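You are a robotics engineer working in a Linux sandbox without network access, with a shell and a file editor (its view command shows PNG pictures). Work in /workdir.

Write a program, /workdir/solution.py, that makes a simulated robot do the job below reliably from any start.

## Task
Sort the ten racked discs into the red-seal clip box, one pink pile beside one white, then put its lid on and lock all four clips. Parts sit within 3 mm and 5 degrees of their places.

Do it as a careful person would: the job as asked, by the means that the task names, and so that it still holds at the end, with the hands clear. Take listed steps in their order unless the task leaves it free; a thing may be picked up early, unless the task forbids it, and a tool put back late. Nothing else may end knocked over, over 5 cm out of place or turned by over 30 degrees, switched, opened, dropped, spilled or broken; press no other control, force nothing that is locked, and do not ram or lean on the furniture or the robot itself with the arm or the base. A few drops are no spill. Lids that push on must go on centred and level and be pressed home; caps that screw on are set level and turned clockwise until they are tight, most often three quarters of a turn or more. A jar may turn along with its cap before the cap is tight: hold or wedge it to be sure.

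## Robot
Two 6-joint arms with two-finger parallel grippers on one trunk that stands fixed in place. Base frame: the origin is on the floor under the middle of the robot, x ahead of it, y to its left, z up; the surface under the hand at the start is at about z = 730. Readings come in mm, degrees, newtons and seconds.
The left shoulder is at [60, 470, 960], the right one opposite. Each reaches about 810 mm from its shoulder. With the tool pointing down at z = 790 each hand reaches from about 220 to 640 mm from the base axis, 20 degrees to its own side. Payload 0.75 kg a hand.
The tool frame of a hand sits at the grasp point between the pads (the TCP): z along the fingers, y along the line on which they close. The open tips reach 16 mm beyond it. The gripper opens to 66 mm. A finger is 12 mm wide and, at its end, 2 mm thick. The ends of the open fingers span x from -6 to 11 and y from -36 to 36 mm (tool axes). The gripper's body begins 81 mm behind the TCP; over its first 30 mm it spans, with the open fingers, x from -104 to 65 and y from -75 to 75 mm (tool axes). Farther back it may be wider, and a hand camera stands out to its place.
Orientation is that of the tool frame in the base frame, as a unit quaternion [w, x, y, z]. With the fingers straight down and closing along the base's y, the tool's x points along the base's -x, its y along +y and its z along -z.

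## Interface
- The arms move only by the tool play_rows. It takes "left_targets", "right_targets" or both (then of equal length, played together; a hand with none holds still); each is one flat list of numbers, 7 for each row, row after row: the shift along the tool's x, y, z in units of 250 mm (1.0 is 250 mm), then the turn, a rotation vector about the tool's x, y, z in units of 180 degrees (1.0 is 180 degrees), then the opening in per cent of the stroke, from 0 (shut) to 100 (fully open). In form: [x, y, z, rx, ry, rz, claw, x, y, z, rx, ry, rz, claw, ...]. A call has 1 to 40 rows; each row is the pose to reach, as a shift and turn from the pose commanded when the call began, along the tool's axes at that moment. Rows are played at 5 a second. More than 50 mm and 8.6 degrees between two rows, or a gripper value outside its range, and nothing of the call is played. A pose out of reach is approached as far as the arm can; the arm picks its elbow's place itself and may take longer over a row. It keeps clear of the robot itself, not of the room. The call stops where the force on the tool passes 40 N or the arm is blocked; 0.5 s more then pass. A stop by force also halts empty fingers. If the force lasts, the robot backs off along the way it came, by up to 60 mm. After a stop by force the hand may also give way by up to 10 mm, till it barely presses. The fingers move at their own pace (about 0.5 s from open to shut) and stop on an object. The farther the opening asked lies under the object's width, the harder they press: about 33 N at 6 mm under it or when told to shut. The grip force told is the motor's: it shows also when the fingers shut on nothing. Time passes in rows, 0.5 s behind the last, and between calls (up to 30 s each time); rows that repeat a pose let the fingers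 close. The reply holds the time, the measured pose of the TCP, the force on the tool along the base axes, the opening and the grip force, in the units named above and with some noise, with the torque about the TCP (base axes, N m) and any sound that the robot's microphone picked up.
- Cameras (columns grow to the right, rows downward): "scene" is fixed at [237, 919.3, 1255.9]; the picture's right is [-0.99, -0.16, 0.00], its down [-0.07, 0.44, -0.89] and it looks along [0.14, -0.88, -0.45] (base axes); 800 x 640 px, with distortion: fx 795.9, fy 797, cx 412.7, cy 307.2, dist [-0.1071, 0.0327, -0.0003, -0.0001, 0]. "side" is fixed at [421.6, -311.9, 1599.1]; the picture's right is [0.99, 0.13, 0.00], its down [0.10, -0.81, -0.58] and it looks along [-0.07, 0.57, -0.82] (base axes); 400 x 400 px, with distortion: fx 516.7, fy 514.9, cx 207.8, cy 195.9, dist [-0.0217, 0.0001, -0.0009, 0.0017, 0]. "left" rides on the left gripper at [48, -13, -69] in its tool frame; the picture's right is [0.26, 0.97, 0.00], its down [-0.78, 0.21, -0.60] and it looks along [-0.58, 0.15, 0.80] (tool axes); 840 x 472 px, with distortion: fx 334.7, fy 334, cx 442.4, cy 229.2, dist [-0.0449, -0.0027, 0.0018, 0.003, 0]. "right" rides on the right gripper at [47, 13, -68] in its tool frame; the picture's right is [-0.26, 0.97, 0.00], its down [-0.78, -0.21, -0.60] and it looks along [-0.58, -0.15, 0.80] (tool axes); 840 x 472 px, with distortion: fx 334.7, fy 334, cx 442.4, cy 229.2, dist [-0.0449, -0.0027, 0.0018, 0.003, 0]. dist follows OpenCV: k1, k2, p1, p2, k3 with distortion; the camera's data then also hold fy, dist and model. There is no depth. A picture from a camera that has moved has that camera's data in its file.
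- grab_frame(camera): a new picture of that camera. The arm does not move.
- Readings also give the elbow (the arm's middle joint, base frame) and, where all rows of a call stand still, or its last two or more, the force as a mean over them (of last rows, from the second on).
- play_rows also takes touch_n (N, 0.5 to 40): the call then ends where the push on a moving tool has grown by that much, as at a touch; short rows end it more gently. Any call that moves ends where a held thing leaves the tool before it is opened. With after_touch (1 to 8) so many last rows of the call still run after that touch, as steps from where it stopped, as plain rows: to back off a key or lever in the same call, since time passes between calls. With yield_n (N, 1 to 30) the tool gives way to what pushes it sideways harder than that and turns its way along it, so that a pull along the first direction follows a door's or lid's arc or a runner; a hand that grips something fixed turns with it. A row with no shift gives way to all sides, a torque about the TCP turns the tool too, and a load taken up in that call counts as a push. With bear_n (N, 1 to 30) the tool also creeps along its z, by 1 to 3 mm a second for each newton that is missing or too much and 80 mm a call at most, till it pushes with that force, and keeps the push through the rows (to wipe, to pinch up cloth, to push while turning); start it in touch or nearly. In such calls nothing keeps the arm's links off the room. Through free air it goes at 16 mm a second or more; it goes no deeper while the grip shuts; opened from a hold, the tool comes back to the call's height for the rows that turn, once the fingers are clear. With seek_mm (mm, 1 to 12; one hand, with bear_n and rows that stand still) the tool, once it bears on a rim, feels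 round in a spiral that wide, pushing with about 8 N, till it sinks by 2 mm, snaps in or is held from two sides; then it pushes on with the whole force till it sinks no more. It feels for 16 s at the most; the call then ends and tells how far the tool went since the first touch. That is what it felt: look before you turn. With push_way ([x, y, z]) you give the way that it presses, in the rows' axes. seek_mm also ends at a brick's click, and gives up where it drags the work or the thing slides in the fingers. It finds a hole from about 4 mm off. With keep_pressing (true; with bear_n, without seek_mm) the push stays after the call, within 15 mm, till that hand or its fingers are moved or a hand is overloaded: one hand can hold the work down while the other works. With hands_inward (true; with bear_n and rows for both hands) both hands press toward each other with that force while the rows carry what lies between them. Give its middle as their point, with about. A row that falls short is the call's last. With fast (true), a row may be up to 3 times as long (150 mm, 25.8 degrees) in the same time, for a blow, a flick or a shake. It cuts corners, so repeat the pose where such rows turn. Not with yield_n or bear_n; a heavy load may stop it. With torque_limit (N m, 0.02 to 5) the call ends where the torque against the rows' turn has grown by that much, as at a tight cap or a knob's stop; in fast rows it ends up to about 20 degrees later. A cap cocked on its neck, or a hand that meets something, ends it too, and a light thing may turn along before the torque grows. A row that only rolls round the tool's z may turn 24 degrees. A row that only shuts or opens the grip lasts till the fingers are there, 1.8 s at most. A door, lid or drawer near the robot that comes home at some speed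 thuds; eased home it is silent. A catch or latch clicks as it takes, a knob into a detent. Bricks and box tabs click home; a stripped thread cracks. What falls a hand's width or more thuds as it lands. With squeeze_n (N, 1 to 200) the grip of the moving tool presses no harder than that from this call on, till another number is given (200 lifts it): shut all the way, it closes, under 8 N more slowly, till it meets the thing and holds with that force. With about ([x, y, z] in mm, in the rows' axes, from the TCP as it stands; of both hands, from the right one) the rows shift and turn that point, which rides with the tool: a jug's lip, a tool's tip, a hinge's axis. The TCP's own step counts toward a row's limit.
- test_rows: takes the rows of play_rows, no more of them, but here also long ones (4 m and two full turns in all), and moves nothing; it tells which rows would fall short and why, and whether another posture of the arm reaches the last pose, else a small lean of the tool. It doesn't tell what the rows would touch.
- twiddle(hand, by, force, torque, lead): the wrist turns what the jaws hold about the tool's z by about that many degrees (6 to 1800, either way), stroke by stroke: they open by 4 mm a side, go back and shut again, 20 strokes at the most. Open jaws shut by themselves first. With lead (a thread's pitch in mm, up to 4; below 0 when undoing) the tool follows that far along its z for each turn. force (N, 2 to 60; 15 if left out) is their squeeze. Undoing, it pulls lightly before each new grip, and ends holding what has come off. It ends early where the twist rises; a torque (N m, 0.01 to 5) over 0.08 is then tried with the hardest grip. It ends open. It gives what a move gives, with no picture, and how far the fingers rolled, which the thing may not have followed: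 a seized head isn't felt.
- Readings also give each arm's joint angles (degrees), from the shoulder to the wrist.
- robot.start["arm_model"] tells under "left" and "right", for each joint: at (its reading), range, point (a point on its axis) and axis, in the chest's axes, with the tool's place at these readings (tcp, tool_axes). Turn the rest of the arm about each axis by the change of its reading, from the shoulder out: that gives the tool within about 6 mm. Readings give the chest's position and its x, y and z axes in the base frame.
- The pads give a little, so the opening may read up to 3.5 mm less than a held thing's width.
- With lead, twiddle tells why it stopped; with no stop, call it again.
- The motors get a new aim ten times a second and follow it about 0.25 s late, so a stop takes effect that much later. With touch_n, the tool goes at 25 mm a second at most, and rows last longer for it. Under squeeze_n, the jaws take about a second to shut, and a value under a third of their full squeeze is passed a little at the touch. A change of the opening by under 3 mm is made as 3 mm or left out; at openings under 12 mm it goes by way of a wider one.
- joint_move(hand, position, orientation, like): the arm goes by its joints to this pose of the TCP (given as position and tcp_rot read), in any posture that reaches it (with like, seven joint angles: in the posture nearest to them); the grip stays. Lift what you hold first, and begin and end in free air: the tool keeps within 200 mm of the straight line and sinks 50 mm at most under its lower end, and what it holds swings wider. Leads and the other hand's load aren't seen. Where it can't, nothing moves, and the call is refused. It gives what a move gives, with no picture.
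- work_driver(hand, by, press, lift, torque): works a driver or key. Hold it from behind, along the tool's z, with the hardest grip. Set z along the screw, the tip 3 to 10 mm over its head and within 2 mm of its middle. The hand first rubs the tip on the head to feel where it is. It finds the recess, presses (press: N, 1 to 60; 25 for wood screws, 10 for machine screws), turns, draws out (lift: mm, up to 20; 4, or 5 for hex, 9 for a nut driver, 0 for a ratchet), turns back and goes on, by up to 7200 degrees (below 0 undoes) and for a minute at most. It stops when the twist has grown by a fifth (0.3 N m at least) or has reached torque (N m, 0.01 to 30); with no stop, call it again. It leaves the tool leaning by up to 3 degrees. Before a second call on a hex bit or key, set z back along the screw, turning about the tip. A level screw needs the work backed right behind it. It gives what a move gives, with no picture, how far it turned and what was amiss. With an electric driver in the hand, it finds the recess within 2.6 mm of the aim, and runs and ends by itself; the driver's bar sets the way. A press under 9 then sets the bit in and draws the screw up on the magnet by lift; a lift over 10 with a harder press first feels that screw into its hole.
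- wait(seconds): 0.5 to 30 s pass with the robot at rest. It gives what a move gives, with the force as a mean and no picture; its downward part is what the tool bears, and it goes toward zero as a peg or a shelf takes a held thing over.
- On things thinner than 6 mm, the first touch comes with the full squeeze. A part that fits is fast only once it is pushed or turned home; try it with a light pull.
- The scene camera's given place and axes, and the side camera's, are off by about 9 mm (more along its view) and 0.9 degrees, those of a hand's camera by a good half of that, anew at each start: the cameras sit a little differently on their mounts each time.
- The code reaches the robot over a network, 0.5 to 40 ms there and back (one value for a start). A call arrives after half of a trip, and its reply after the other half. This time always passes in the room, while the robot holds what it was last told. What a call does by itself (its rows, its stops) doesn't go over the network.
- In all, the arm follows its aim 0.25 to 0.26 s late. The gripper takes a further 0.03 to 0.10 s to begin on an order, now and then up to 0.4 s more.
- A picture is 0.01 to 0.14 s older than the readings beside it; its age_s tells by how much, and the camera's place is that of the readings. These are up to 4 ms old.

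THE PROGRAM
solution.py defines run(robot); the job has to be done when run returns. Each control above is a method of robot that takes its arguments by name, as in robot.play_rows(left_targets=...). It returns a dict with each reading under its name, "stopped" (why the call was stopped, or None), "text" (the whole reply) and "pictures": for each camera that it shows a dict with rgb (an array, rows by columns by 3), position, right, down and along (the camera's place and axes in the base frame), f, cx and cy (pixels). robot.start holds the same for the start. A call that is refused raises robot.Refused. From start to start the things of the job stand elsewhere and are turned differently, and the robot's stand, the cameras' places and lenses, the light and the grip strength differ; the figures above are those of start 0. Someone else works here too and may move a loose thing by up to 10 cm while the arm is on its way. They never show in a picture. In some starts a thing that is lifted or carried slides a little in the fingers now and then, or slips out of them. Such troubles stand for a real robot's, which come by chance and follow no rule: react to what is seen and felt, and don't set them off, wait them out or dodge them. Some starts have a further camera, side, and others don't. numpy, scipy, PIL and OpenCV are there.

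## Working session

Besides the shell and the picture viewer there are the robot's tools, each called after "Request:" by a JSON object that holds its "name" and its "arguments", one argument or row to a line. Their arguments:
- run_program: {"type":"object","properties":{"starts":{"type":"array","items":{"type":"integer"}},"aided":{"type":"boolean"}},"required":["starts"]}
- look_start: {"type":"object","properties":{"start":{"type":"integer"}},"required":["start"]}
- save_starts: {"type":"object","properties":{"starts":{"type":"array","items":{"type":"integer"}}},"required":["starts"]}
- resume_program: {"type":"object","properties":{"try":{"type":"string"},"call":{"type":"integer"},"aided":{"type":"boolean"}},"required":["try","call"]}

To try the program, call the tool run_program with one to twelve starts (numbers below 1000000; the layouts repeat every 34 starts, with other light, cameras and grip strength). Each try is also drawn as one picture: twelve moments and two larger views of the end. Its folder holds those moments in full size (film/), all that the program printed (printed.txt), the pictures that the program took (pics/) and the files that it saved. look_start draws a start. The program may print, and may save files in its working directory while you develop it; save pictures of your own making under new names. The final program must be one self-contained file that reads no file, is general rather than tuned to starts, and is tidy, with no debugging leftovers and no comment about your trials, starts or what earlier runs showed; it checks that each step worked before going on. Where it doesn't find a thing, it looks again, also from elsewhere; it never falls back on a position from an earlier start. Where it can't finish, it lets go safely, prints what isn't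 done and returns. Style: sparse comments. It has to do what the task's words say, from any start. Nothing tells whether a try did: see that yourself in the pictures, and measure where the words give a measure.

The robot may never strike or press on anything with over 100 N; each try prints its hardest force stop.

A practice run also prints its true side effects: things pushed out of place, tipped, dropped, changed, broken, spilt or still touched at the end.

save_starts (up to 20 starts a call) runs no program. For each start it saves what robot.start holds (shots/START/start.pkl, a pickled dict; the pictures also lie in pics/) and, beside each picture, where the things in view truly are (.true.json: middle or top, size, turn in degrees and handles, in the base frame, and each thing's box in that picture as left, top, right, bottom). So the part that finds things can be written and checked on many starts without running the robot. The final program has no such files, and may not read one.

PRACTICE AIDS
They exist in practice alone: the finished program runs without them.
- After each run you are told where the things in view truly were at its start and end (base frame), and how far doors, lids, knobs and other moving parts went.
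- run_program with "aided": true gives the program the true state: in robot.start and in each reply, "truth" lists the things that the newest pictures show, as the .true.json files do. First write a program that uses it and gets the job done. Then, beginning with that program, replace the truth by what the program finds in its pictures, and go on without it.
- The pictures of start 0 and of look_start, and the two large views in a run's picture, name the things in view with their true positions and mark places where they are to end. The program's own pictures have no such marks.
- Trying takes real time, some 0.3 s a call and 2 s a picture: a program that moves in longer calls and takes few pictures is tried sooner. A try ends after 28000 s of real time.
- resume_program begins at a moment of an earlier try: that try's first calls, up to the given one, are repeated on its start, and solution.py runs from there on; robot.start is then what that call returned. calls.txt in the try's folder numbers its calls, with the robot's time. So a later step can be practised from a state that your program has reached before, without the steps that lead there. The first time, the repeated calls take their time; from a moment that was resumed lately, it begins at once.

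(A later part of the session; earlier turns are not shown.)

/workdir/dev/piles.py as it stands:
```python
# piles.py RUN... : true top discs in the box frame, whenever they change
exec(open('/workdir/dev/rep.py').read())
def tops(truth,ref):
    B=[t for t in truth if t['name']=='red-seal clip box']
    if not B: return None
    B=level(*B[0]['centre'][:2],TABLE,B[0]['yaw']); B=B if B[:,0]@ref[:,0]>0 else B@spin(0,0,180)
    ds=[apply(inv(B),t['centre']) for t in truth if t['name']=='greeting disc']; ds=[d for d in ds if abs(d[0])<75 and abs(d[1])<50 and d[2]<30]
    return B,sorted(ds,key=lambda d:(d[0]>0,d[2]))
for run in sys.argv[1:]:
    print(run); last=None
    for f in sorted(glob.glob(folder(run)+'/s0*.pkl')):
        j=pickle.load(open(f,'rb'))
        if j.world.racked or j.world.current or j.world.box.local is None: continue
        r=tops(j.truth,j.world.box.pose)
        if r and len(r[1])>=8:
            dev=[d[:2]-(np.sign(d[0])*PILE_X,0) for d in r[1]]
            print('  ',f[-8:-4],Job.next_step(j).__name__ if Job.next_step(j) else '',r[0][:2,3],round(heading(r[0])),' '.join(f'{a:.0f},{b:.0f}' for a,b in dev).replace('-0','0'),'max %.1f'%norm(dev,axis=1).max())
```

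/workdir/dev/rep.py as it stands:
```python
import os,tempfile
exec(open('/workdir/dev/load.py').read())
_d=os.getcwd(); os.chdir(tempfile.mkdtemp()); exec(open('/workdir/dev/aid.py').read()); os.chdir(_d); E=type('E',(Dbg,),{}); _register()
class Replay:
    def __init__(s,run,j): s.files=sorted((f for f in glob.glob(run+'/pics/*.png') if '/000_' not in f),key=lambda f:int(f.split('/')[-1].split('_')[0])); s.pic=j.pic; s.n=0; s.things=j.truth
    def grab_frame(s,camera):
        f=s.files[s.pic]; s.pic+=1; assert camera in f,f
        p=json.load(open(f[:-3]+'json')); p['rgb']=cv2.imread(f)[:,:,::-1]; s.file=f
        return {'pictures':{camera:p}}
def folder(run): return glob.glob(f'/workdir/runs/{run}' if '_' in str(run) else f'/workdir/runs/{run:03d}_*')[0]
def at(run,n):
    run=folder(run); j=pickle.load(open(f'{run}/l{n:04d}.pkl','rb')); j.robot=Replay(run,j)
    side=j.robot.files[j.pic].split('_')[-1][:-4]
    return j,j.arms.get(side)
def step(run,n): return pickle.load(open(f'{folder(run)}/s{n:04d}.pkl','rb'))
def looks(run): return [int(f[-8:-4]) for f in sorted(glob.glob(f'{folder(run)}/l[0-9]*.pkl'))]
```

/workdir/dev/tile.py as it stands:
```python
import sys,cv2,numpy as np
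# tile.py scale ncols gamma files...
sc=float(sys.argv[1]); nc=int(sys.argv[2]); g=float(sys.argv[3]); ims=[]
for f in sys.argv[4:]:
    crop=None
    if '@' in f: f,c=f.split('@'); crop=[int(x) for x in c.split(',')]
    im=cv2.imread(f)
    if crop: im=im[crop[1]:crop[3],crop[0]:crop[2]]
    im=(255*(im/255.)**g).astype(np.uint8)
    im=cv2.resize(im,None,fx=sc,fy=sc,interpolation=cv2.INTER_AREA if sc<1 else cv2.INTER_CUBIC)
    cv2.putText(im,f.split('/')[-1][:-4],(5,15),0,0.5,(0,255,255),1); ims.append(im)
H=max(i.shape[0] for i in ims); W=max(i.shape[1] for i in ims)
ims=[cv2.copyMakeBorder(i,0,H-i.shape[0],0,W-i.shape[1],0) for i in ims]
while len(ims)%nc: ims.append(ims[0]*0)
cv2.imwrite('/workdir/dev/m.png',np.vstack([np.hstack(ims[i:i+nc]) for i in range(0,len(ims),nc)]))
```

Request:
{"name": "run_program", "arguments": {
  "starts": [96,109,128,132,87,131,147,114],
  "aided": true
}}

```text
start 96: the program ran to its end; ended at 802 s after 636 calls; force stops 0; side effects: none; picture: runs/089_start96/film.png
truly, at the start (base frame, mm): red-seal clip box middle [362.0, -11.0, 760.0], turned 8.0 degrees; greeting disc middle [383.0, 224.0, 775.0], turned -99.0 degrees; greeting disc middle [418.0, 219.0, 775.0], turned -99.0 degrees; greeting disc middle [454.0, 213.0, 775.0], turned -99.0 degrees; greeting disc middle [489.0, 207.0, 775.0], turned -99.0 degrees; greeting disc middle [525.0, 201.0, 775.0], turned -99.0 degrees; greeting disc middle [295.0, -158.0, 775.0], turned -101.0 degrees; greeting disc middle [330.0, -164.0, 775.0], turned -101.0 degrees; greeting disc middle [365.0, -171.0, 775.0], turned -101.0 degrees; greeting disc middle [401.0, -178.0, 775.0], turned -101.0 degrees; greeting disc middle [436.0, -185.0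, 775.0], turned -101.0 degrees; red-seal lid middle [530.0, 26.0, 776.0], turned -91.0 degrees; disc rack middle [365.0, -171.0, 744.0], turned -101.0 degrees; red lid four-dot clip middle [465.0, 27.0, 780.0], turned to 0.0 degrees (shut 90.0, open 0.0); disc rack middle [454.0, 213.0, 744.0], turned -99.0 degrees; red lid three-dot clip middle [531.0, 118.0, 780.0], turned to 0.0 degrees (shut 90.0, open 0.0)
truly, at the end (base frame, mm): red-seal clip box middle [362.0, -17.0, 760.0], turned 8.0 degrees; greeting disc middle [397.0, -8.0, 733.0], turned -89.0 degrees; greeting disc middle [327.0, -21.0, 733.0], turned -73.0 degrees; greeting disc middle [397.0, -9.0, 736.0], turned -87.0 degrees; greeting disc middle [397.0, -9.0, 734.0], turned -85.0 degrees; greeting disc middle [327.0, -20.0, 735.0], turned -73.0 degrees; greeting disc middle [327.0, -20.0, 736.0], turned -73.0 degrees; greeting disc middle [395.0, -8.0, 740.0], turned -89.0 degrees; greeting disc middle [327.0, -21.0, 737.0], turned -73.0 degrees; greeting disc middle [395.0, -9.0, 739.0], turned -91.0 degrees; greeting disc middle [397.0, -9.0, 737.0], turned -87.0 degrees; red-seal lid middle [362.0, -17.0, 792.0], turned -172.0 degrees
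truly, parts that move: red lid four-dot clip turns from 90 (shut) to 0 (open) degrees: 0 at the start, 0 to 90 on the way, 90 at the end; red lid three-dot clip turns from 90 (shut) to 0 (open) degrees: 0 at the start, 0 to 90 on the way, 90 at the end; red lid one-dot clip turns from 90 (shut) to 0 (open) degrees: 0 at the start, 0 to 90 on the way, 90 at the end; red lid two-dot clip turns from 90 (shut) to 0 (open) degrees: 0 at the start, 0 to 90 on the way, 90 at the end
Trying again: the right arm did not get there (it fell short)
Trying again: the lid is not seated

start 109: the program ran to its end; ended at 798 s after 614 calls; force stops 1, the hardest at 40 N; side effects: none; picture: runs/089_start109/film.png
truly, at the start (base frame, mm): red-seal clip box middle [284.0, 128.0, 760.0], turned -117.0 degrees; greeting disc middle [242.0, 355.0, 775.0], turned -107.0 degrees; greeting disc middle [276.0, 344.0, 775.0], turned -107.0 degrees; greeting disc middle [310.0, 333.0, 775.0], turned -107.0 degrees; greeting disc middle [345.0, 323.0, 775.0], turned -107.0 degrees; greeting disc middle [379.0, 312.0, 775.0], turned -107.0 degrees; greeting disc middle [328.0, -128.0, 775.0], turned -83.0 degrees; greeting disc middle [364.0, -124.0, 775.0], turned -83.0 degrees; greeting disc middle [400.0, -119.0, 775.0], turned -83.0 degrees; greeting disc middle [436.0, -115.0, 775.0], turned -83.0 degrees; greeting disc middle [471.0, -111.0, 775.0], turned -83.0 degrees; red-seal lid middle [457.0, 100.0, 776.0], turned -82.0 degrees; red lid one-dot clip middle [470.0, 8.0, 780.0], turned to 0.0 degrees (shut 90.0, open 0.0); red lid four-dot clip middle [393.0, 90.0, 780.0], turned to 0.0 degrees (shut 90.0, open 0.0); disc rack middle [400.0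, -119.0, 744.0], turned -83.0 degrees; red lid three-dot clip middle [443.0, 191.0, 780.0], turned to 0.0 degrees (shut 90.0, open 0.0)
truly, at the end (base frame, mm): red-seal clip box middle [288.0, 118.0, 760.0], turned -117.0 degrees; greeting disc middle [304.0, 150.0, 734.0], turned 160.0 degrees; greeting disc middle [273.0, 86.0, 736.0], turned -19.0 degrees; greeting disc middle [303.0, 150.0, 736.0], turned -35.0 degrees; greeting disc middle [304.0, 150.0, 733.0], turned -35.0 degrees; greeting disc middle [272.0, 87.0, 733.0], turned -19.0 degrees; greeting disc middle [272.0, 87.0, 737.0], turned -42.0 degrees; greeting disc middle [303.0, 150.0, 737.0], turned 6.0 degrees; greeting disc middle [274.0, 86.0, 735.0], turned -62.0 degrees; greeting disc middle [304.0, 150.0, 739.0], turned 11.0 degrees; greeting disc middle [304.0, 149.0, 740.0], turned 10.0 degrees; red-seal lid middle [288.0, 118.0, 792.0], turned 63.0 degrees; disc rack middle [312.0, 333.0, 744.0], turned -109.0 degrees; red lid one-dot clip middle [326.0, 192.0, 785.0], turned to 90.0 degrees (shut 90.0, open 0.0); red lid two-dot clip middle [239.0, 143.0, 785.0], turned to 90.0 degrees (shut 90.0, open 0.0)
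truly, parts that move: red lid one-dot clip turns from 90 (shut) to 0 (open) degrees: 0 at the start, 0 to 90 on the way, 90 at the end; red lid four-dot clip turns from 90 (shut) to 0 (open) degrees: 0 at the start, 0 to 90 on the way, 90 at the end; red lid three-dot clip turns from 90 (shut) to 0 (open) degrees: 0 at the start, 0 to 90 on the way, 90 at the end; red lid two-dot clip turns from 90 (shut) to 0 (open) degrees: 0 at the start, 0 to 90 on the way, 90 at the end
Trying again: the left arm did not get there (stopped in row 4 (left hand): the force on the tool passed its limit at 40 N (the readings are from after the stop); the commanded pose is now the measured one)
Trying again: the lid is not seated

start 128: the program ran to its end; ended at 1067 s after 734 calls; force stops 0; side effects: none; picture: runs/089_start128/film.png
truly, at the start (base frame, mm): red-seal clip box middle [340.0, 207.0, 760.0], turned 117.0 degrees; greeting disc middle [258.0, 397.0, 775.0], turned -87.0 degrees; greeting disc middle [294.0, 399.0, 775.0], turned -87.0 degrees; greeting disc middle [330.0, 400.0, 775.0], turned -87.0 degrees; greeting disc middle [366.0, 402.0, 775.0], turned -87.0 degrees; greeting disc middle [402.0, 403.0, 775.0], turned -87.0 degrees; greeting disc middle [372.0, -50.0, 775.0], turned -88.0 degrees; greeting disc middle [408.0, -49.0, 775.0], turned -88.0 degrees; greeting disc middle [444.0, -48.0, 775.0], turned -88.0 degrees; greeting disc middle [480.0, -47.0, 775.0], turned -88.0 degrees; greeting disc middle [516.0, -45.0, 775.0], turned -88.0 degrees; red-seal lid middle [513.0, 184.0, 776.0], turned -108.0 degrees; disc rack middle [330.0, 400.0, 744.0], turned -87.0 degrees; red lid one-dot clip middle [485.0,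 96.0, 780.0], turned to 0.0 degrees (shut 90.0, open 0.0); disc rack middle [444.0, -48.0, 744.0], turned -88.0 degrees; red lid three-dot clip middle [541.0, 272.0, 780.0], turned to 0.0 degrees (shut 90.0, open 0.0)
truly, at the end (base frame, mm): red-seal clip box middle [344.0, 211.0, 760.0], turned 112.0 degrees; greeting disc middle [325.0, 241.0, 735.0], turned -152.0 degrees; greeting disc middle [350.0, 175.0, 733.0], turned -164.0 degrees; greeting disc middle [325.0, 241.0, 736.0], turned -153.0 degrees; greeting disc middle [324.0, 241.0, 733.0], turned -153.0 degrees; greeting disc middle [350.0, 175.0, 735.0], turned -147.0 degrees; greeting disc middle [325.0, 241.0, 739.0], turned 178.0 degrees; greeting disc middle [349.0, 174.0, 737.0], turned -1.0 degrees; greeting disc middle [324.0, 241.0, 737.0], turned 166.0 degrees; greeting disc middle [349.0, 174.0, 739.0], turned 146.0 degrees; red-seal lid middle [345.0, 205.0, 794.0], turned -67.0 degrees; red lid four-dot clip middle [285.0, 180.0, 797.0], turned to 0.0 degrees (shut 90.0, open 0.0); red lid one-dot clip middle [381.0, 120.0, 795.0], turned to 0.0 degrees (shut 90.0, open 0.0); red lid three-dot clip middle [310.0, 291.0, 799.0], turned to 0.0 degrees (shut 90.0, open 0.0); disc rack middle [330.0, 401.0, 744.0], turned -87.0 degrees; disc rack middle [422.0, -46.0, 744.0], turned -88.0 degrees
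truly, parts that move: red lid one-dot clip turns from 90 (shut) to 0 (open) degrees: 0 at the start, 0 to 0 on the way, 0 at the end; red lid three-dot clip turns from 90 (shut) to 0 (open) degrees: 0 at the start, 0 to 0 on the way, 0 at the end; red lid four-dot clip turns from 90 (shut) to 0 (open) degrees: 0 at the start, 0 to 0 on the way, 0 at the end; red lid two-dot clip turns from 90 (shut) to 0 (open) degrees: 0 at the start, 0 to 0 on the way, 0 at the end
Trying again: the disc was lost from sight
Trying again: the lid has slipped
Trying again: not everything was found on the table
Trying again: not everything was found on the table
Trying again: not everything was found on the table
Trying again: not everything was found on the table

start 132: the program ran to its end; ended at 778 s after 619 calls; force stops 0; side effects: none; picture: runs/089_start132/film.png
truly, at the start (base frame, mm): red-seal clip box middle [386.0, 133.0, 760.0], turned -77.0 degrees; greeting disc middle [333.0, 296.0, 775.0], turned -84.0 degrees; greeting disc middle [369.0, 300.0, 775.0], turned -84.0 degrees; greeting disc middle [405.0, 304.0, 775.0], turned -84.0 degrees; greeting disc middle [441.0, 308.0, 775.0], turned -84.0 degrees; greeting disc middle [476.0, 312.0, 775.0], turned -84.0 degrees; greeting disc middle [352.0, -79.0, 775.0], turned -93.0 degrees; greeting disc middle [388.0, -81.0, 775.0], turned -93.0 degrees; greeting disc middle [424.0, -83.0, 775.0], turned -93.0 degrees; greeting disc middle [460.0, -85.0, 775.0], turned -93.0 degrees; greeting disc middle [496.0, -87.0, 775.0], turned -93.0 degrees; red-seal lid middle [558.0, 124.0, 776.0], turned -106.0 degrees; disc rack middle [424.0, -83.0, 744.0], turned -93.0 degrees; red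 lid one-dot clip middle [533.0, 35.0, 780.0], turned to 0.0 degrees (shut 90.0, open 0.0); disc rack middle [405.0, 304.0, 744.0], turned -84.0 degrees; red lid four-dot clip middle [496.0, 142.0, 780.0], turned to 0.0 degrees (shut 90.0, open 0.0)
truly, at the end (base frame, mm): red-seal clip box middle [390.0, 131.0, 760.0], turned -76.0 degrees; greeting disc middle [381.0, 165.0, 733.0], turned -159.0 degrees; greeting disc middle [398.0, 96.0, 733.0], turned 22.0 degrees; greeting disc middle [381.0, 166.0, 736.0], turned -159.0 degrees; greeting disc middle [381.0, 164.0, 734.0], turned -159.0 degrees; greeting disc middle [398.0, 97.0, 736.0], turned 22.0 degrees; greeting disc middle [398.0, 97.0, 737.0], turned -8.0 degrees; greeting disc middle [381.0, 165.0, 740.0], turned 160.0 degrees; greeting disc middle [398.0, 97.0, 735.0], turned -24.0 degrees; greeting disc middle [380.0, 165.0, 737.0], turned 159.0 degrees; greeting disc middle [381.0, 165.0, 739.0], turned 92.0 degrees; red-seal lid middle [390.0, 131.0, 792.0], turned -75.0 degrees; disc rack middle [406.0, 305.0, 744.0], turned -84.0 degrees; red lid three-dot clip middle [369.0, 211.0, 785.0], turned to 90.0 degrees (shut 90.0, open 0.0)
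truly, parts that move: red lid one-dot clip turns from 90 (shut) to 0 (open) degrees: 0 at the start, 0 to 90 on the way, 90 at the end; red lid four-dot clip turns from 90 (shut) to 0 (open) degrees: 0 at the start, 0 to 90 on the way, 90 at the end; red lid three-dot clip turns from 90 (shut) to 0 (open) degrees: 0 at the start, 0 to 90 on the way, 90 at the end; red lid two-dot clip turns from 90 (shut) to 0 (open) degrees: 0 at the start, 0 to 90 on the way, 90 at the end
Trying again: the lid is not seated
Trying again: the box has moved

start 87: the program ran to its end; ended at 725 s after 571 calls; force stops 0; side effects: none; picture: runs/089_start87/film.png
truly, at the start (base frame, mm): red-seal clip box middle [318.0, 47.0, 760.0], turned -7.0 degrees; greeting disc middle [223.0, 238.0, 775.0], turned -91.0 degrees; greeting disc middle [259.0, 238.0, 775.0], turned -91.0 degrees; greeting disc middle [295.0, 237.0, 775.0], turned -91.0 degrees; greeting disc middle [331.0, 236.0, 775.0], turned -91.0 degrees; greeting disc middle [367.0, 235.0, 775.0], turned -91.0 degrees; greeting disc middle [389.0, -159.0, 775.0], turned -110.0 degrees; greeting disc middle [423.0, -171.0, 775.0], turned -110.0 degrees; greeting disc middle [457.0, -184.0, 775.0], turned -110.0 degrees; greeting disc middle [490.0, -196.0, 775.0], turned -110.0 degrees; greeting disc middle [524.0, -208.0, 775.0], turned -110.0 degrees; red-seal lid middle [494.0, 68.0, 776.0], turned -85.0 degrees; red lid four-dot clip middle [429.0, 62.0, 780.0], turned to 0.0 degrees (shut 90.0, open 0.0); disc rack middle [295.0, 237.0, 744.0], turned -91.0 degrees; red lid three-dot clip middle [485.0, 160.0, 780.0], turned to 0.0 degrees (shut 90.0, open 0.0); disc rack middle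 [457.0, -184.0, 744.0], turned -110.0 degrees
truly, at the end (base frame, mm): red-seal clip box middle [328.0, 48.0, 760.0], turned -2.0 degrees; greeting disc middle [294.0, 49.0, 734.0], turned -89.0 degrees; greeting disc middle [364.0, 45.0, 733.0], turned -101.0 degrees; greeting disc middle [294.0, 48.0, 736.0], turned -87.0 degrees; greeting disc middle [294.0, 50.0, 733.0], turned -87.0 degrees; greeting disc middle [364.0, 45.0, 735.0], turned -102.0 degrees; greeting disc middle [364.0, 43.0, 736.0], turned -102.0 degrees; greeting disc middle [294.0, 49.0, 737.0], turned -87.0 degrees; greeting disc middle [364.0, 44.0, 739.0], turned -104.0 degrees; greeting disc middle [294.0, 49.0, 739.0], turned -73.0 degrees; greeting disc middle [294.0, 47.0, 740.0], turned -67.0 degrees; red-seal lid middle [328.0, 48.0, 792.0], turned -2.0 degrees; disc rack middle [296.0, 237.0, 744.0], turned -91.0 degrees
truly, parts that move: red lid four-dot clip turns from 90 (shut) to 0 (open) degrees: 0 at the start, 0 to 90 on the way, 90 at the end; red lid three-dot clip turns from 90 (shut) to 0 (open) degrees: 0 at the start, 0 to 90 on the way, 90 at the end; red lid one-dot clip turns from 90 (shut) to 0 (open) degrees: 0 at the start, 0 to 90 on the way, 90 at the end; red lid two-dot clip turns from 90 (shut) to 0 (open) degrees: 0 at the start, 0 to 90 on the way, 90 at the end

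start 131: the program ran to its end; ended at 920 s after 689 calls; force stops 0; side effects: none; picture: runs/089_start131/film.png
truly, at the start (base frame, mm): red-seal clip box middle [419.0, 150.0, 760.0], turned -92.0 degrees; greeting disc middle [412.0, 322.0, 775.0], turned -97.0 degrees; greeting disc middle [448.0, 318.0, 775.0], turned -97.0 degrees; greeting disc middle [484.0, 313.0, 775.0], turned -97.0 degrees; greeting disc middle [519.0, 308.0, 775.0], turned -97.0 degrees; greeting disc middle [555.0, 304.0, 775.0], turned -97.0 degrees; greeting disc middle [428.0, -75.0, 775.0], turned -120.0 degrees; greeting disc middle [460.0, -93.0, 775.0], turned -120.0 degrees; greeting disc middle [491.0, -110.0, 775.0], turned -120.0 degrees; greeting disc middle [522.0, -128.0, 775.0], turned -120.0 degrees; greeting disc middle [553.0, -146.0, 775.0], turned -120.0 degrees; red-seal lid middle [585.0, 96.0, 776.0], turned -88.0 degrees; disc rack middle [491.0, -110.0, 744.0], turned -120.0 degrees; red lid four-dot clip middle [520.0, 94.0, 780.0], turned to 0.0 degrees (shut 90.0, open 0.0); disc rack middle [484.0, 313.0, 744.0], turned -97.0 degrees; red lid one-dot clip middle [588.0, 4.0, 780.0], turned to 0.0 degrees (shut 90.0, open 0.0)
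truly, at the end (base frame, mm): red-seal clip box middle [402.0, 167.0, 760.0], turned -91.0 degrees; greeting disc middle [404.0, 201.0, 734.0], turned -173.0 degrees; greeting disc middle [403.0, 132.0, 733.0], turned 9.0 degrees; greeting disc middle [403.0, 203.0, 736.0], turned -174.0 degrees; greeting disc middle [402.0, 203.0, 733.0], turned -174.0 degrees; greeting disc middle [402.0, 132.0, 735.0], turned 170.0 degrees; greeting disc middle [401.0, 132.0, 738.0], turned 126.0 degrees; greeting disc middle [404.0, 203.0, 737.0], turned -129.0 degrees; greeting disc middle [402.0, 132.0, 736.0], turned 133.0 degrees; greeting disc middle [402.0, 204.0, 739.0], turned -144.0 degrees; greeting disc middle [403.0, 203.0, 740.0], turned -141.0 degrees; red-seal lid middle [402.0, 167.0, 792.0], turned -91.0 degrees; red lid three-dot clip middle [404.0, 250.0, 785.0], turned to 90.0 degrees (shut 90.0, open 0.0); red lid four-dot clip middle [347.0, 168.0, 785.0], turned to 90.0 degrees (shut 90.0, open 0.0); disc rack middle [486.0, 313.0, 744.0], turned -97.0 degrees
truly, parts that move: red lid four-dot clip turns from 90 (shut) to 0 (open) degrees: 0 at the start, 0 to 90 on the way, 90 at the end; red lid one-dot clip turns from 90 (shut) to 0 (open) degrees: 0 at the start, 0 to 90 on the way, 90 at the end; red lid three-dot clip turns from 90 (shut) to 0 (open) degrees: 0 at the start, 0 to 90 on the way, 90 at the end; red lid two-dot clip turns from 90 (shut) to 0 (open) degrees: 0 at the start, 0 to 90 on the way, 90 at the end

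start 147: the program ran to its end; ended at 789 s after 643 calls; force stops 0; side effects: none; picture: runs/089_start147/film.png
truly, at the start (base frame, mm): red-seal clip box middle [365.0, 33.0, 760.0], turned 25.0 degrees; greeting disc middle [292.0, 302.0, 775.0], turned -111.0 degrees; greeting disc middle [325.0, 289.0, 775.0], turned -111.0 degrees; greeting disc middle [359.0, 276.0, 775.0], turned -111.0 degrees; greeting disc middle [392.0, 263.0, 775.0], turned -111.0 degrees; greeting disc middle [426.0, 250.0, 775.0], turned -111.0 degrees; greeting disc middle [434.0, -159.0, 775.0], turned -88.0 degrees; greeting disc middle [470.0, -157.0, 775.0], turned -88.0 degrees; greeting disc middle [506.0, -156.0, 775.0], turned -88.0 degrees; greeting disc middle [542.0, -154.0, 775.0], turned -88.0 degrees; greeting disc middle [578.0, -153.0, 775.0], turned -88.0 degrees; red-seal lid middle [542.0, 19.0, 776.0], turned -93.0 degrees; red lid four-dot clip middle [477.0, 22.0, 780.0], turned to 0.0 degrees (shut 90.0, open 0.0); disc rack middle [359.0, 276.0, 744.0], turned -111.0 degrees; red lid three-dot clip middle [546.0, 111.0, 780.0], turned to 0.0 degrees (shut 90.0, open 0.0); lid block middle [542.0, 19.0, 752.0], turned -93.0 degrees
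truly, at the end (base frame, mm): red-seal clip box middle [362.0, 33.0, 760.0], turned 24.0 degrees; greeting disc middle [394.0, 46.0, 734.0], turned -74.0 degrees; greeting disc middle [330.0, 18.0, 733.0], turned -59.0 degrees; greeting disc middle [394.0, 47.0, 736.0], turned -75.0 degrees; greeting disc middle [394.0, 47.0, 733.0], turned -76.0 degrees; greeting disc middle [330.0, 19.0, 735.0], turned -60.0 degrees; greeting disc middle [330.0, 19.0, 737.0], turned -59.0 degrees; greeting disc middle [394.0, 48.0, 740.0], turned -76.0 degrees; greeting disc middle [330.0, 19.0, 736.0], turned 106.0 degrees; greeting disc middle [394.0, 46.0, 737.0], turned -75.0 degrees; greeting disc middle [394.0, 47.0, 739.0], turned 119.0 degrees; red-seal lid middle [362.0, 33.0, 792.0], turned -156.0 degrees; disc rack middle [357.0, 276.0, 744.0], turned -111.0 degrees
truly, parts that move: red lid four-dot clip turns from 90 (shut) to 0 (open) degrees: 0 at the start, 0 to 90 on the way, 90 at the end; red lid three-dot clip turns from 90 (shut) to 0 (open) degrees: 0 at the start, 0 to 90 on the way, 90 at the end; red lid one-dot clip turns from 90 (shut) to 0 (open) degrees: 0 at the start, 0 to 90 on the way, 90 at the end; red lid two-dot clip turns from 90 (shut) to 0 (open) degrees: 0 at the start, 0 to 90 on the way, 90 at the end
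Trying again: the lid is not seated

start 114: the program ran to its end; ended at 708 s after 572 calls; force stops 0; side effects: none; picture: runs/089_start114/film.png
truly, at the start (base frame, mm): red-seal clip box middle [377.0, 76.0, 760.0], turned 5.0 degrees; greeting disc middle [323.0, 302.0, 775.0], turned -103.0 degrees; greeting disc middle [358.0, 294.0, 775.0], turned -103.0 degrees; greeting disc middle [393.0, 286.0, 775.0], turned -103.0 degrees; greeting disc middle [428.0, 277.0, 775.0], turned -103.0 degrees; greeting disc middle [463.0, 269.0, 775.0], turned -103.0 degrees; greeting disc middle [320.0, -77.0, 775.0], turned -90.0 degrees; greeting disc middle [356.0, -77.0, 775.0], turned -90.0 degrees; greeting disc middle [392.0, -76.0, 775.0], turned -90.0 degrees; greeting disc middle [428.0, -76.0, 775.0], turned -90.0 degrees; greeting disc middle [464.0, -76.0, 775.0], turned -90.0 degrees; red-seal lid middle [562.0, 95.0, 776.0], turned -76.0 degrees; disc rack middle [392.0, -76.0, 744.0], turned -90.0 degrees; disc rack middle [393.0, 286.0, 744.0], turned -103.0 degrees; red lid four-dot clip middle [499.0, 79.0, 780.0], turned to 0.0 degrees (shut 90.0, open 0.0); red lid three-dot clip middle [539.0, 185.0, 780.0], turned to 0.0 degrees (shut 90.0, open 0.0)
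truly, at the end (base frame, mm): red-seal clip box middle [358.0, 92.0, 760.0], turned 7.0 degrees; greeting disc middle [393.0, 96.0, 734.0], turned -89.0 degrees; greeting disc middle [322.0, 88.0, 733.0], turned -75.0 degrees; greeting disc middle [393.0, 96.0, 736.0], turned -90.0 degrees; greeting disc middle [393.0, 97.0, 733.0], turned -90.0 degrees; greeting disc middle [323.0, 87.0, 736.0], turned -75.0 degrees; greeting disc middle [322.0, 89.0, 735.0], turned -92.0 degrees; greeting disc middle [394.0, 97.0, 737.0], turned -60.0 degrees; greeting disc middle [322.0, 89.0, 737.0], turned -92.0 degrees; greeting disc middle [393.0, 96.0, 739.0], turned -58.0 degrees; greeting disc middle [393.0, 96.0, 740.0], turned -48.0 degrees; red-seal lid middle [358.0, 92.0, 792.0], turned 7.0 degrees; disc rack middle [394.0, 286.0, 744.0], turned -103.0 degrees; red lid two-dot clip middle [351.0, 147.0, 785.0], turned to 90.0 degrees (shut 90.0, open 0.0)
truly, parts that move: red lid four-dot clip turns from 90 (shut) to 0 (open) degrees: 0 at the start, 0 to 90 on the way, 90 at the end; red lid three-dot clip turns from 90 (shut) to 0 (open) degrees: 0 at the start, 0 to 90 on the way, 90 at the end; red lid one-dot clip turns from 90 (shut) to 0 (open) degrees: 0 at the start, 0 to 90 on the way, 90 at the end; red lid two-dot clip turns from 90 (shut) to 0 (open) degrees: 0 at the start, 0 to 90 on the way, 90 at the end
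```

```bash
cd /workdir; python3 dev/sumr.py 89; grep -c SKIPPED runs/089_*/log.txt | tr '\n' ' '
```

```text
089_start109 steps 36 #603 inspect t=766 misfit ['5.0', '5.0', '-0.5'] heard ['snap', 'click', 'click', 'click', 'click']
     #489 lay_lid TROUBLE the left arm did not get there (stopped in row 4 (left hand): the force on the tool passed its limit a
     #510 check_lid TROUBLE the lid is not seated
     pick_l:1.9 lay_li(0mm 0d):1.9 check_(0mm 0d):1.9 pick_l(1mm 0d):1.6 lay_li(2mm 0d):1.6 check_(0mm 0d):1.6 lock_c(7mm 179d):2.1 lock_c(0mm 1d):1.6 lock_c(2mm 0d):1.5 lock_c(1mm 0d):1.5 inspec(2mm 1d):2.1
       0,0 0,-2 -1,-1 0,0 0,1 0,1 0,1 -1,1 0,0 0,0
       0,0 0,0 0,-1 0,-1 0,0 0,0 0,0 0,2 0,1 0,0
089_start114 steps 32 #561 inspect t=673 misfit ['0.6', '0.9'] heard ['snap', 'click', 'click', 'click', 'click']
     pick_l:2.1 lay_li(0mm 0d):2.1 check_(0mm 0d):2.1 lock_c(1mm 180d):2.2 lock_c(1mm 0d):3.1 lock_c(13mm 0d):2.1 lock_c(11mm 2d):1.6 inspec(2mm 0d):1.6
       0,1 0,2 0,0 0,2 1,1 1,0 1,0 1,1 1,0 1,0
       0,-1 0,0 0,0 -1,-1 0,0 0,0 1,0 1,-1 0,1 1,-1
089_start128 steps 33 #692 survey t=977 misfit [] heard []
     #135 next_disc TROUBLE the disc was lost from sight
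     #509 lay_lid TROUBLE the lid has slipped
     #524 survey TROUBLE not everything was found on the table
     #566 survey TROUBLE not everything was found on the table
     #608 survey TROUBLE not everything was found on the table
     #650 survey TROUBLE not everything was found on the table
     #692 survey TROUBLE not everything was found on the table
     pick_l:1.5 lay_li(0mm 0d):1.5 survey(2mm 1d):1.9 survey(4mm 4d):9.3 survey(0mm 0d):9.3 survey(0mm 0d):9.3 survey(0mm 0d):9.3
       0,0 0,0 0,0 0,0 0,0 0,0 1,-1 0,0 0,0 0,0
       0,8 0,8 -1,9 -1,9 -1,9 0,7 0,6 0,6 0,7 0,6
089_start131 steps 37 #679 inspect t=895 misfit ['0.7', '0.8'] heard ['snap', 'click', 'click', 'click', 'click']
     pick_l:2.4 lay_li(0mm 0d):2.4 check_(0mm 0d):2.4 lock_c(7mm 0d):2.9 lock_c(18mm 0d):2.9 lock_c(10mm 1d):2.7 lock_c(2mm 0d):2.7 inspec(1mm 0d):1.9
       -1,-1 -1,0 -1,0 -1,1 0,2 -2,-1 0,0 0,0 0,1 0,1
       0,-2 0,-1 0,-1 0,0 1,1 -1,-1 1,0 1,-1 2,1 1,0
089_start132 steps 37 #607 inspect t=741 misfit ['3.4', '3.4', '0.4', '0.5'] heard ['snap', 'click', 'click', 'click', 'click']
     #511 check_lid TROUBLE the lid is not seated
     #533 lay_lid TROUBLE the box has moved
     pick_l:1.4 lay_li(0mm 0d):1.4 check_(0mm 0d):1.4 pick_l(11mm 0d):1.4 lay_li(0mm 0d):1.7 lay_li(0mm 0d):1.7 check_(0mm 0d):1.7 lock_c(3mm 1d):2.0 lock_c(1mm 0d):1.4 lock_c(1mm 0d):1.5 lock_c(3mm 1d):1.6 inspec(4mm 1d):1.5
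       -1,0 -1,-1 0,0 0,0 -1,0 -1,0 1,0 0,1 0,0 0,1
       -1,1 0,0 0,0 0,0 0,1 -1,1 1,0 0,1 0,1 0,1
089_start147 steps 36 #632 inspect t=757 misfit ['4.0', '4.0', '0.1'] heard ['snap', 'click', 'click', 'click', 'click']
     #539 check_lid TROUBLE the lid is not seated
     pick_l:1.5 lay_li(0mm 0d):1.5 check_(0mm 0d):1.5 pick_l(0mm 0d):1.5 lay_li(2mm 2d):1.9 check_(0mm 0d):1.9 lock_c(1mm 1d):1.8 lock_c(0mm 0d):2.4 lock_c(1mm 1d):1.9 lock_c(2mm 1d):1.4 inspec(1mm 0d):1.4
       -1,-1 0,0 -1,0 -1,0 0,0 1,-1 0,0 1,-1 0,0 0,0
       0,-1 0,0 0,0 0,0 0,0 -1,-1 0,0 -1,-1 0,0 0,1
089_start87 steps 34 #560 inspect t=692 misfit ['0.5', '0.6'] heard ['snap', 'click', 'click', 'click', 'click']
     pick_l:2.7 lay_li(0mm 0d):2.7 check_(0mm 0d):2.7 lock_c(1mm 0d):3.7 lock_c(2mm 0d):2.7 lock_c(4mm 1d):3.1 lock_c(3mm 3d):3.8 lock_c(13mm 0d):3.8 inspec(1mm 0d):3.8
       0,0 0,-1 0,1 1,0 0,0 0,1 0,2 0,1 0,1 0,3
       -1,2 -1,2 -1,4 -1,3 -1,-1 -1,0 -1,1 -1,0 -1,0 -1,2
089_start96 steps 35 #625 inspect t=770 misfit ['1.6', '1.4', '0.3'] heard ['snap', 'click', 'click', 'click', 'click']
     #498 lay_lid TROUBLE the right arm did not get there (it fell short)
     #517 check_lid TROUBLE the lid is not seated
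     pick_l:1.1 lay_li(0mm 0d):1.1 check_(0mm 0d):1.1 pick_l(4mm 1d):3.2 lay_li(1mm 1d):3.7 check_(0mm 0d):3.7 lock_c(0mm 0d):3.2 lock_c(0mm 1d):4.2 lock_c(1mm 1d):3.2 lock_c(2mm 0d):3.2 inspec(2mm 0d):4.5
       0,-1 -1,0 0,0 0,-1 1,0 0,-1 0,-1 0,-1 -1,0 -1,0
       0,1 0,2 0,2 0,1 1,4 0,3 0,3 0,3 -2,3 -1,4
runs/089_start109/log.txt:0 runs/089_start114/log.txt:0 runs/089_start128/log.txt:0 runs/089_start131/log.txt:0 runs/089_start132/log.txt:0 runs/089_start147/log.txt:0 runs/089_start87/log.txt:0 runs/089_start96/log.txt:0 
```

```bash
cd /workdir; for s in 96 109 128; do echo "--- $s"; awk '/pick_lid/&&!f{f=1} f{print; if(/misfit/||/survey/)exit}' runs/089_start$s/log.txt | sed 's/r[01]:[0-9/]* //g; s/corr//' | cut -c1-230; done
```

```text
--- 96
== #479 pick_lid t=561 wall=631,14,-0.8,s13 
  #481 r t0.1 o25.6 [-0.1 -0.4 -0.2] box:37/37 lid:80/80 Ebox[-0.3 -7.7 -1.3] Elid[ -0.2 -10.6  -0.9]
  #485 r t0.1 o25.6 [ 0.  -0.2 -0.2] box:39/39 lid:72/74 Ebox[-0.3 -7.6 -1.3] Elid[ -0.2 -10.5  -0.9]
  #488 r t0.1 o25.6 [-0.1  0.1  0. ] box:36/41 lid:63/67 !P:7/13 Ebox[-0.4 -7.7 -1.3] Elid[ -0.2 -10.5  -0.9]
  #498 r t0.1 o14.6 [-0.1  0.  -0. ] lid:54/61 Elid[ -1.  -10.4   0.5] heldlid[-26.4 -79.1  13.7] tilt[ 3.8 -3.8]
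== #498 lay_lid t=582 wall=631,14,-0.8,s13 
  #500 r t0.1 o14.6 [0.3 0.3 0.2] box:32/34 lid:56/63 P:27/34 W:28/29 Ebox[-0.4 -7.6 -1.3] Elid[-4.4 -8.7  0.3] heldlid[-26.4 -78.6  13.4] tilt[ 0.4 -0.6]
  #502 r t0.1 o14.6 [0.1 0.3 0.5] box:49/51 lid:60/63 P:36/36 W:38/38 Ebox[-0.6 -7.6 -1.3] Elid[-5.9 -4.4  0.6] heldlid[-26.4 -78.4  13.2] tilt[ 0.6 -0.1]
  #504 r t0.1 o14.6 [-0.2  0.  -0.2] lid:58/61 Elid[-2.2 -5.9  1.1] heldlid[-28.3 -76.3  11.8] tilt[0.  0.1]
  #508 r t0.1 o14.6 [-0.1  0.  -0.2] lid:52/62 Elid[-2.1 -5.5  1.6] heldlid[-28.5 -76.4  11.9] tilt[ 0.7 -0.6]
TROUBLE the right arm did not get there (it fell short)
== #517 check_lid t=612 wall=631,14,-0.8,s13 
  #520 r t0.1 o65.9 [-0.4  0.1  0.1] lid:135/136 Elid[-1.4 -7.1 -0.8]
  #522 r t0.1 o65.9 [ 0.2 -0.3 -0.2] lid:138/140 Elid[-1.1 -7.1 -0.8]
  misfit 1.6 [ 5.7 -2.3 64.5 -0.3  0.6  1.5] [([365.0, -14.0, 760.0], 9.0, 0), ([368.0, -13.0, 794.0], -171.0, 1)]
--- 109
== #473 pick_lid t=553 wall=537,98,-0.6,s15 
  #475 l t0.1 o26.0 [-0.5 -0.3 -0.3] lid:85/86 Elid[ 3.8 -1.  -0. ]
  #477 l t0.1 o26.0 [ 0.1 -0.1  0. ] !lid:60/61 Elid[ 3.7 -1.  -0.1]
  #480 l t0.1 o26.0 [-0.1  0.1 -0.2] lid:51/52 Elid[ 3.7 -1.  -0.1]
  #489 l t0.1 o14.8 [-0.1  0.2 -0.2] !lid:32/32 Elid[-0.8  0.5 -0.6] heldlid[33.  79.9  7.7] tilt[ -0.1 -11.4]
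== #489 lay_lid t=571 wall=537,98,-0.6,s15 
  #491 l t0.1 o14.8 [ 0.6 -0.2  0.2] box:42/42 lid:25/30 P:37/41 W:21/29 Ebox[ 4.3  0.2 -0.4] Elid[ 2.2 -2.6 -0.8] heldlid[33.1 79.5  7.6] tilt[-0.1  0.4]
  #494 l t0.1 o14.8 [-0.2  0.5  0. ] !box:31/42 lid:30/31 P:45/48 W:37/49 Ebox[ 4.4  0.1 -0.4] Elid[ 6.4 -1.7 -0.8] heldlid[35.1 79.1  5.9] tilt[-0.3  0.9]
  #496 l t0.1 o14.8 [ 0.1  0.6 -0.3] box:59/60 lid:32/32 P:39/44 !W:22/41 Ebox[ 4.4 -0.  -0.5] Elid[ 3.2  1.6 -0.9] heldlid[35.6 79.3  5.6] tilt[14.2  5.4]
  #499 l t0.1 o14.8 [ 0.2 -0.   0. ] !lid:29/31 Elid[ 5.1 -4.8 -0.6] heldlid[35.5 79.2  5.7] tilt[0.  0.2]
  #503 l t0.1 o14.8 [ 0.  0. -0.] !lid:27/31 Elid[ 6.  -4.2 -0.7] heldlid[35.5 79.1  5.6] tilt[-0.  -0.3]
   #509 play_rows stopped in row 4 (left hand): the force on the tool passed its limit at 40 N (the readings are from after the stop); the commanded pose is now the measured one ['stops so far: 1, the hardest at 40 N', 'stopped in
TROUBLE the left arm did not get there (stopped in row 4 (left hand): the force on the tool passed its limit at 40 N (the readings are from after the stop); the commanded pose is now the measured one)
== #510 check_lid t=616 wall=537,98,-0.6,s15 
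  #513 l t0.1 o65.7 [-1.8 -0.9 -0.1] lid:116/116 Elid[ 2.1 -1.3 -1. ]
  #516 l t0.1 o65.7 [ 0.3  0.2 -0. ] lid:133/133 Elid[ 2.5 -1.4 -0.9]
  misfit 5.0 [   3.3   -4.9   66.4   -1.8    2.9 -177.2] [([286.0, 125.0, 760.0], -116.0, 0), ([291.0, 127.0, 795.0], 67.0, 2)]
--- 128
== #489 pick_lid t=556 wall=585,185,-0.2,s9 
  #491 l t0.1 o26.6 [ 0.1  0.3 -0.3] lid:92/92 Elid[4.7 1.9 0.5]
  #495 l t0.1 o26.6 [ 0.   0.1 -0.1] lid:60/60 Elid[4.7 1.9 0.5]
  #499 l t0.1 o26.6 [-0.   0.1 -0.1] lid:48/49 Elid[4.7 1.9 0.5]
  #509 l t0.3 o15.2 [-0. -0.  0.] lid:21/32 Elid[3.3 3.3 0.2] heldlid[18.9 84.9  9.9] tilt[ 4.  -7.9]
== #509 lay_lid t=579 wall=585,186,-0.3,s9 
  #511 l t0.1 o15.2 [ 0. -0.  0.] box:51/51 lid:25/29 P:34/41 W:30/34 Ebox[4.9 1.8 0.3] Elid[0.9 2.2 1.6] heldlid[20.9 83.7  0.8] tilt[ 4.2 -5.2]
  #513 l t0.1 o15.2 [-0.3 -0.  -0. ] !lid:29/30 Elid[2.3 3.4 1.1] heldlid[20.9 83.3  0.2] tilt[ 0.4 -1.3]
  #517 l t0.1 o15.2 [ 0.1 -0.   0. ] lid:30/30 Elid[2.  2.7 0.4] heldlid[21.  83.  -0.7] tilt[ 1.  -0.7]
   #523 play_rows stopped in row 4 (left hand): the held thing left the tool; the commanded pose is now the measured one ['stopped in row 4 (left hand): the held thing left the tool; the commanded pose is now the measured one']
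TROUBLE the lid has slipped
== #524 survey t=597 wall=585,186,-0.2,s9 
```

```bash
cd /workdir; for s in 132 147; do echo "--- $s"; awk '/lay_lid/&&!f{f=1} f{print; if(/misfit/||/survey/)exit}' runs/089_start$s/log.txt | sed 's/r[01]:[0-9/]* //g; s/corr//' | cut -c1-230; done; sed -n '498,512p' runs/089_start109/calls.txt | cut -c1-150
```

```text
--- 132
== #496 lay_lid t=580 wall=630,118,-0.6,s12 
  #498 l t0.1 o15.5 [-0.4 -0.1  0.6] box:94/94 lid:46/49 P:39/39 W:60/60 Ebox[-1.8 -4.2 -0.4] Elid[-2.6 -3.7 -1.5] heldlid[-14.9  82.3  20.1] tilt[-0.4  0.1]
  #500 l t0.1 o15.5 [ 0.  -0.1  0.1] lid:46/49 Elid[-1.7 -3.2 -1.4] heldlid[-14.9  82.3  19.8] tilt[-0.6 -0.5]
  #504 l t0.1 o15.5 [-0.1  0.2 -0.1] lid:46/48 Elid[-1.9 -2.5 -1.4] heldlid[-14.9  82.3  19.6] tilt[-0.3 -0.5]
== #511 check_lid t=599 wall=630,118,-0.6,s12 
  #513 l t0.1 o65.9 [-0.3  0.2 -0. ] lid:143/143 Elid[-1.8 -3.5 -0.4]
  #515 l t0.1 o65.9 [-0.1 -0.  -0.1] lid:135/135 Elid[-1.8 -3.6 -0.4]
  misfit 3.4 [-8.7 -5.5 64.7 -1.6  0.9  1. ] [([394.0, 125.0, 760.0], -77.0, 0), ([393.0, 125.0, 794.0], -76.0, 2)]
--- 147
== #524 lay_lid t=595 wall=627,12,-0.8,s11 
  #526 r t0.1 o15.5 [ 0.9 -0.1  0.4] box:57/57 lid:68/73 P:60/60 W:26/26 Ebox[-6.9 -2.9 -1.2] Elid[-8.4 -4.9 -0.4] heldlid[-16.2 -82.8  22.8] tilt[ 1.  -0.1]
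  #528 r t0.1 o15.5 [-0.2 -0.1  0. ] !box:10/10 lid:64/73 Elid[-6.4 -3.2 -0.4] heldlid[-16.2 -82.9  22.6] tilt[ 1.2 -0. ]
  #532 r t0.1 o15.5 [ 0.1 -0.1  0.1] lid:65/74 Elid[-5.9 -2.7 -0.2] heldlid[-16.1 -83.   22.6] tilt[ 0.7 -0.5]
== #539 check_lid t=618 wall=627,12,-0.8,s11 
  #541 r t0.1 o66.0 [-0.2  0.1 -0.1] lid:115/138 Elid[-6.6 -2.9 -0.5]
  #543 r t0.1 o66.0 [-0.3 -0.   0.1] lid:119/141 Elid[-6.8 -2.7 -0.6]
  misfit 4.0 [-0.8  2.9 65.8 -1.7 -0.2 -0.3] [([365.0, 34.0, 760.0], 25.0, 0), ([363.0, 36.0, 794.0], -156.0, 2)]
498 602.9 s play_rows
499 602.9 s grab_frame
500 604.5 s play_rows
501 605.7 s play_rows
502 606.8 s play_rows
503 606.8 s grab_frame
504 608.0 s play_rows
505 609.3 s play_rows
506 610.6 s play_rows
507 612.2 s play_rows
508 613.5 s play_rows
509 614.7 s play_rows
510 616.4 s play_rows
511 617.2 s joint_move
512 619.1 s play_rows
```

```bash
cd /workdir; awk '/#524 survey/{f=1} f{print; n++; if(n>8)exit}' runs/089_start128/log.txt | sed 's/corr//' | cut -c1-200; python3 dev/tile.py 0.6 2 0.8 runs/089_start128/v0511.jpg runs/089_start128/v0517.jpg runs/089_start109/v0499.jpg runs/089_start132/v0504.jpg
```

```text
== #524 survey t=597 wall=585,186,-0.2,s9 
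  #527 l t1.4 o65.7 [-0.1 -0.2 -0.2] r0:84/84 r1:34/34 !box:24/118 !lid:67/139 !P:2/52 !W:0/60
  #529 l t1.4 o65.7 [ 0.1  0.3 -0.4] r0:69/104 r1:60/69 !box:33/160 !lid:72/160 !P:12/60 !W:3/60
  #531 l t0.6 o65.7 [-0.6 -0.5  0.1] r0:42/72 r1:77/84 !box:44/128 lid:79/123 !P:14/50 !W:5/54 Elid[10.2  6.5 -0.8]
  #533 l t1.6 o65.7 [-0.1 -0.   0. ] r0:78/78 r1:33/33 !box:39/159 !lid:75/160 !P:4/60 !W:0/60
  #536 r t0.6 o66.1 [-0.6  1.  -0.3] r0:19/20 r1:104/104 !box:20/55 lid:45/62 !W:4/27 Elid[10.9  8.3 -0.6]
  #538 r t0.6 o66.1 [-0.9  0.4 -0.3] r0:31/42 r1:93/104 !box:36/104 lid:64/116 !P:14/33 !W:18/60 Elid[11.7  9.  -0.4]
  #541 l t1.9 o65.7 [ 0.2  0.1 -0.1] r0:82/83 !r1:10/10 !box:20/118 !lid:48/130 !P:3/60 !W:1/46
  #543 l t1.9 o65.7 [ 0.3 -0.3 -0. ] r1:54/54 !box:37/112 !lid:51/108 !P:7/30 !W:3/46
```

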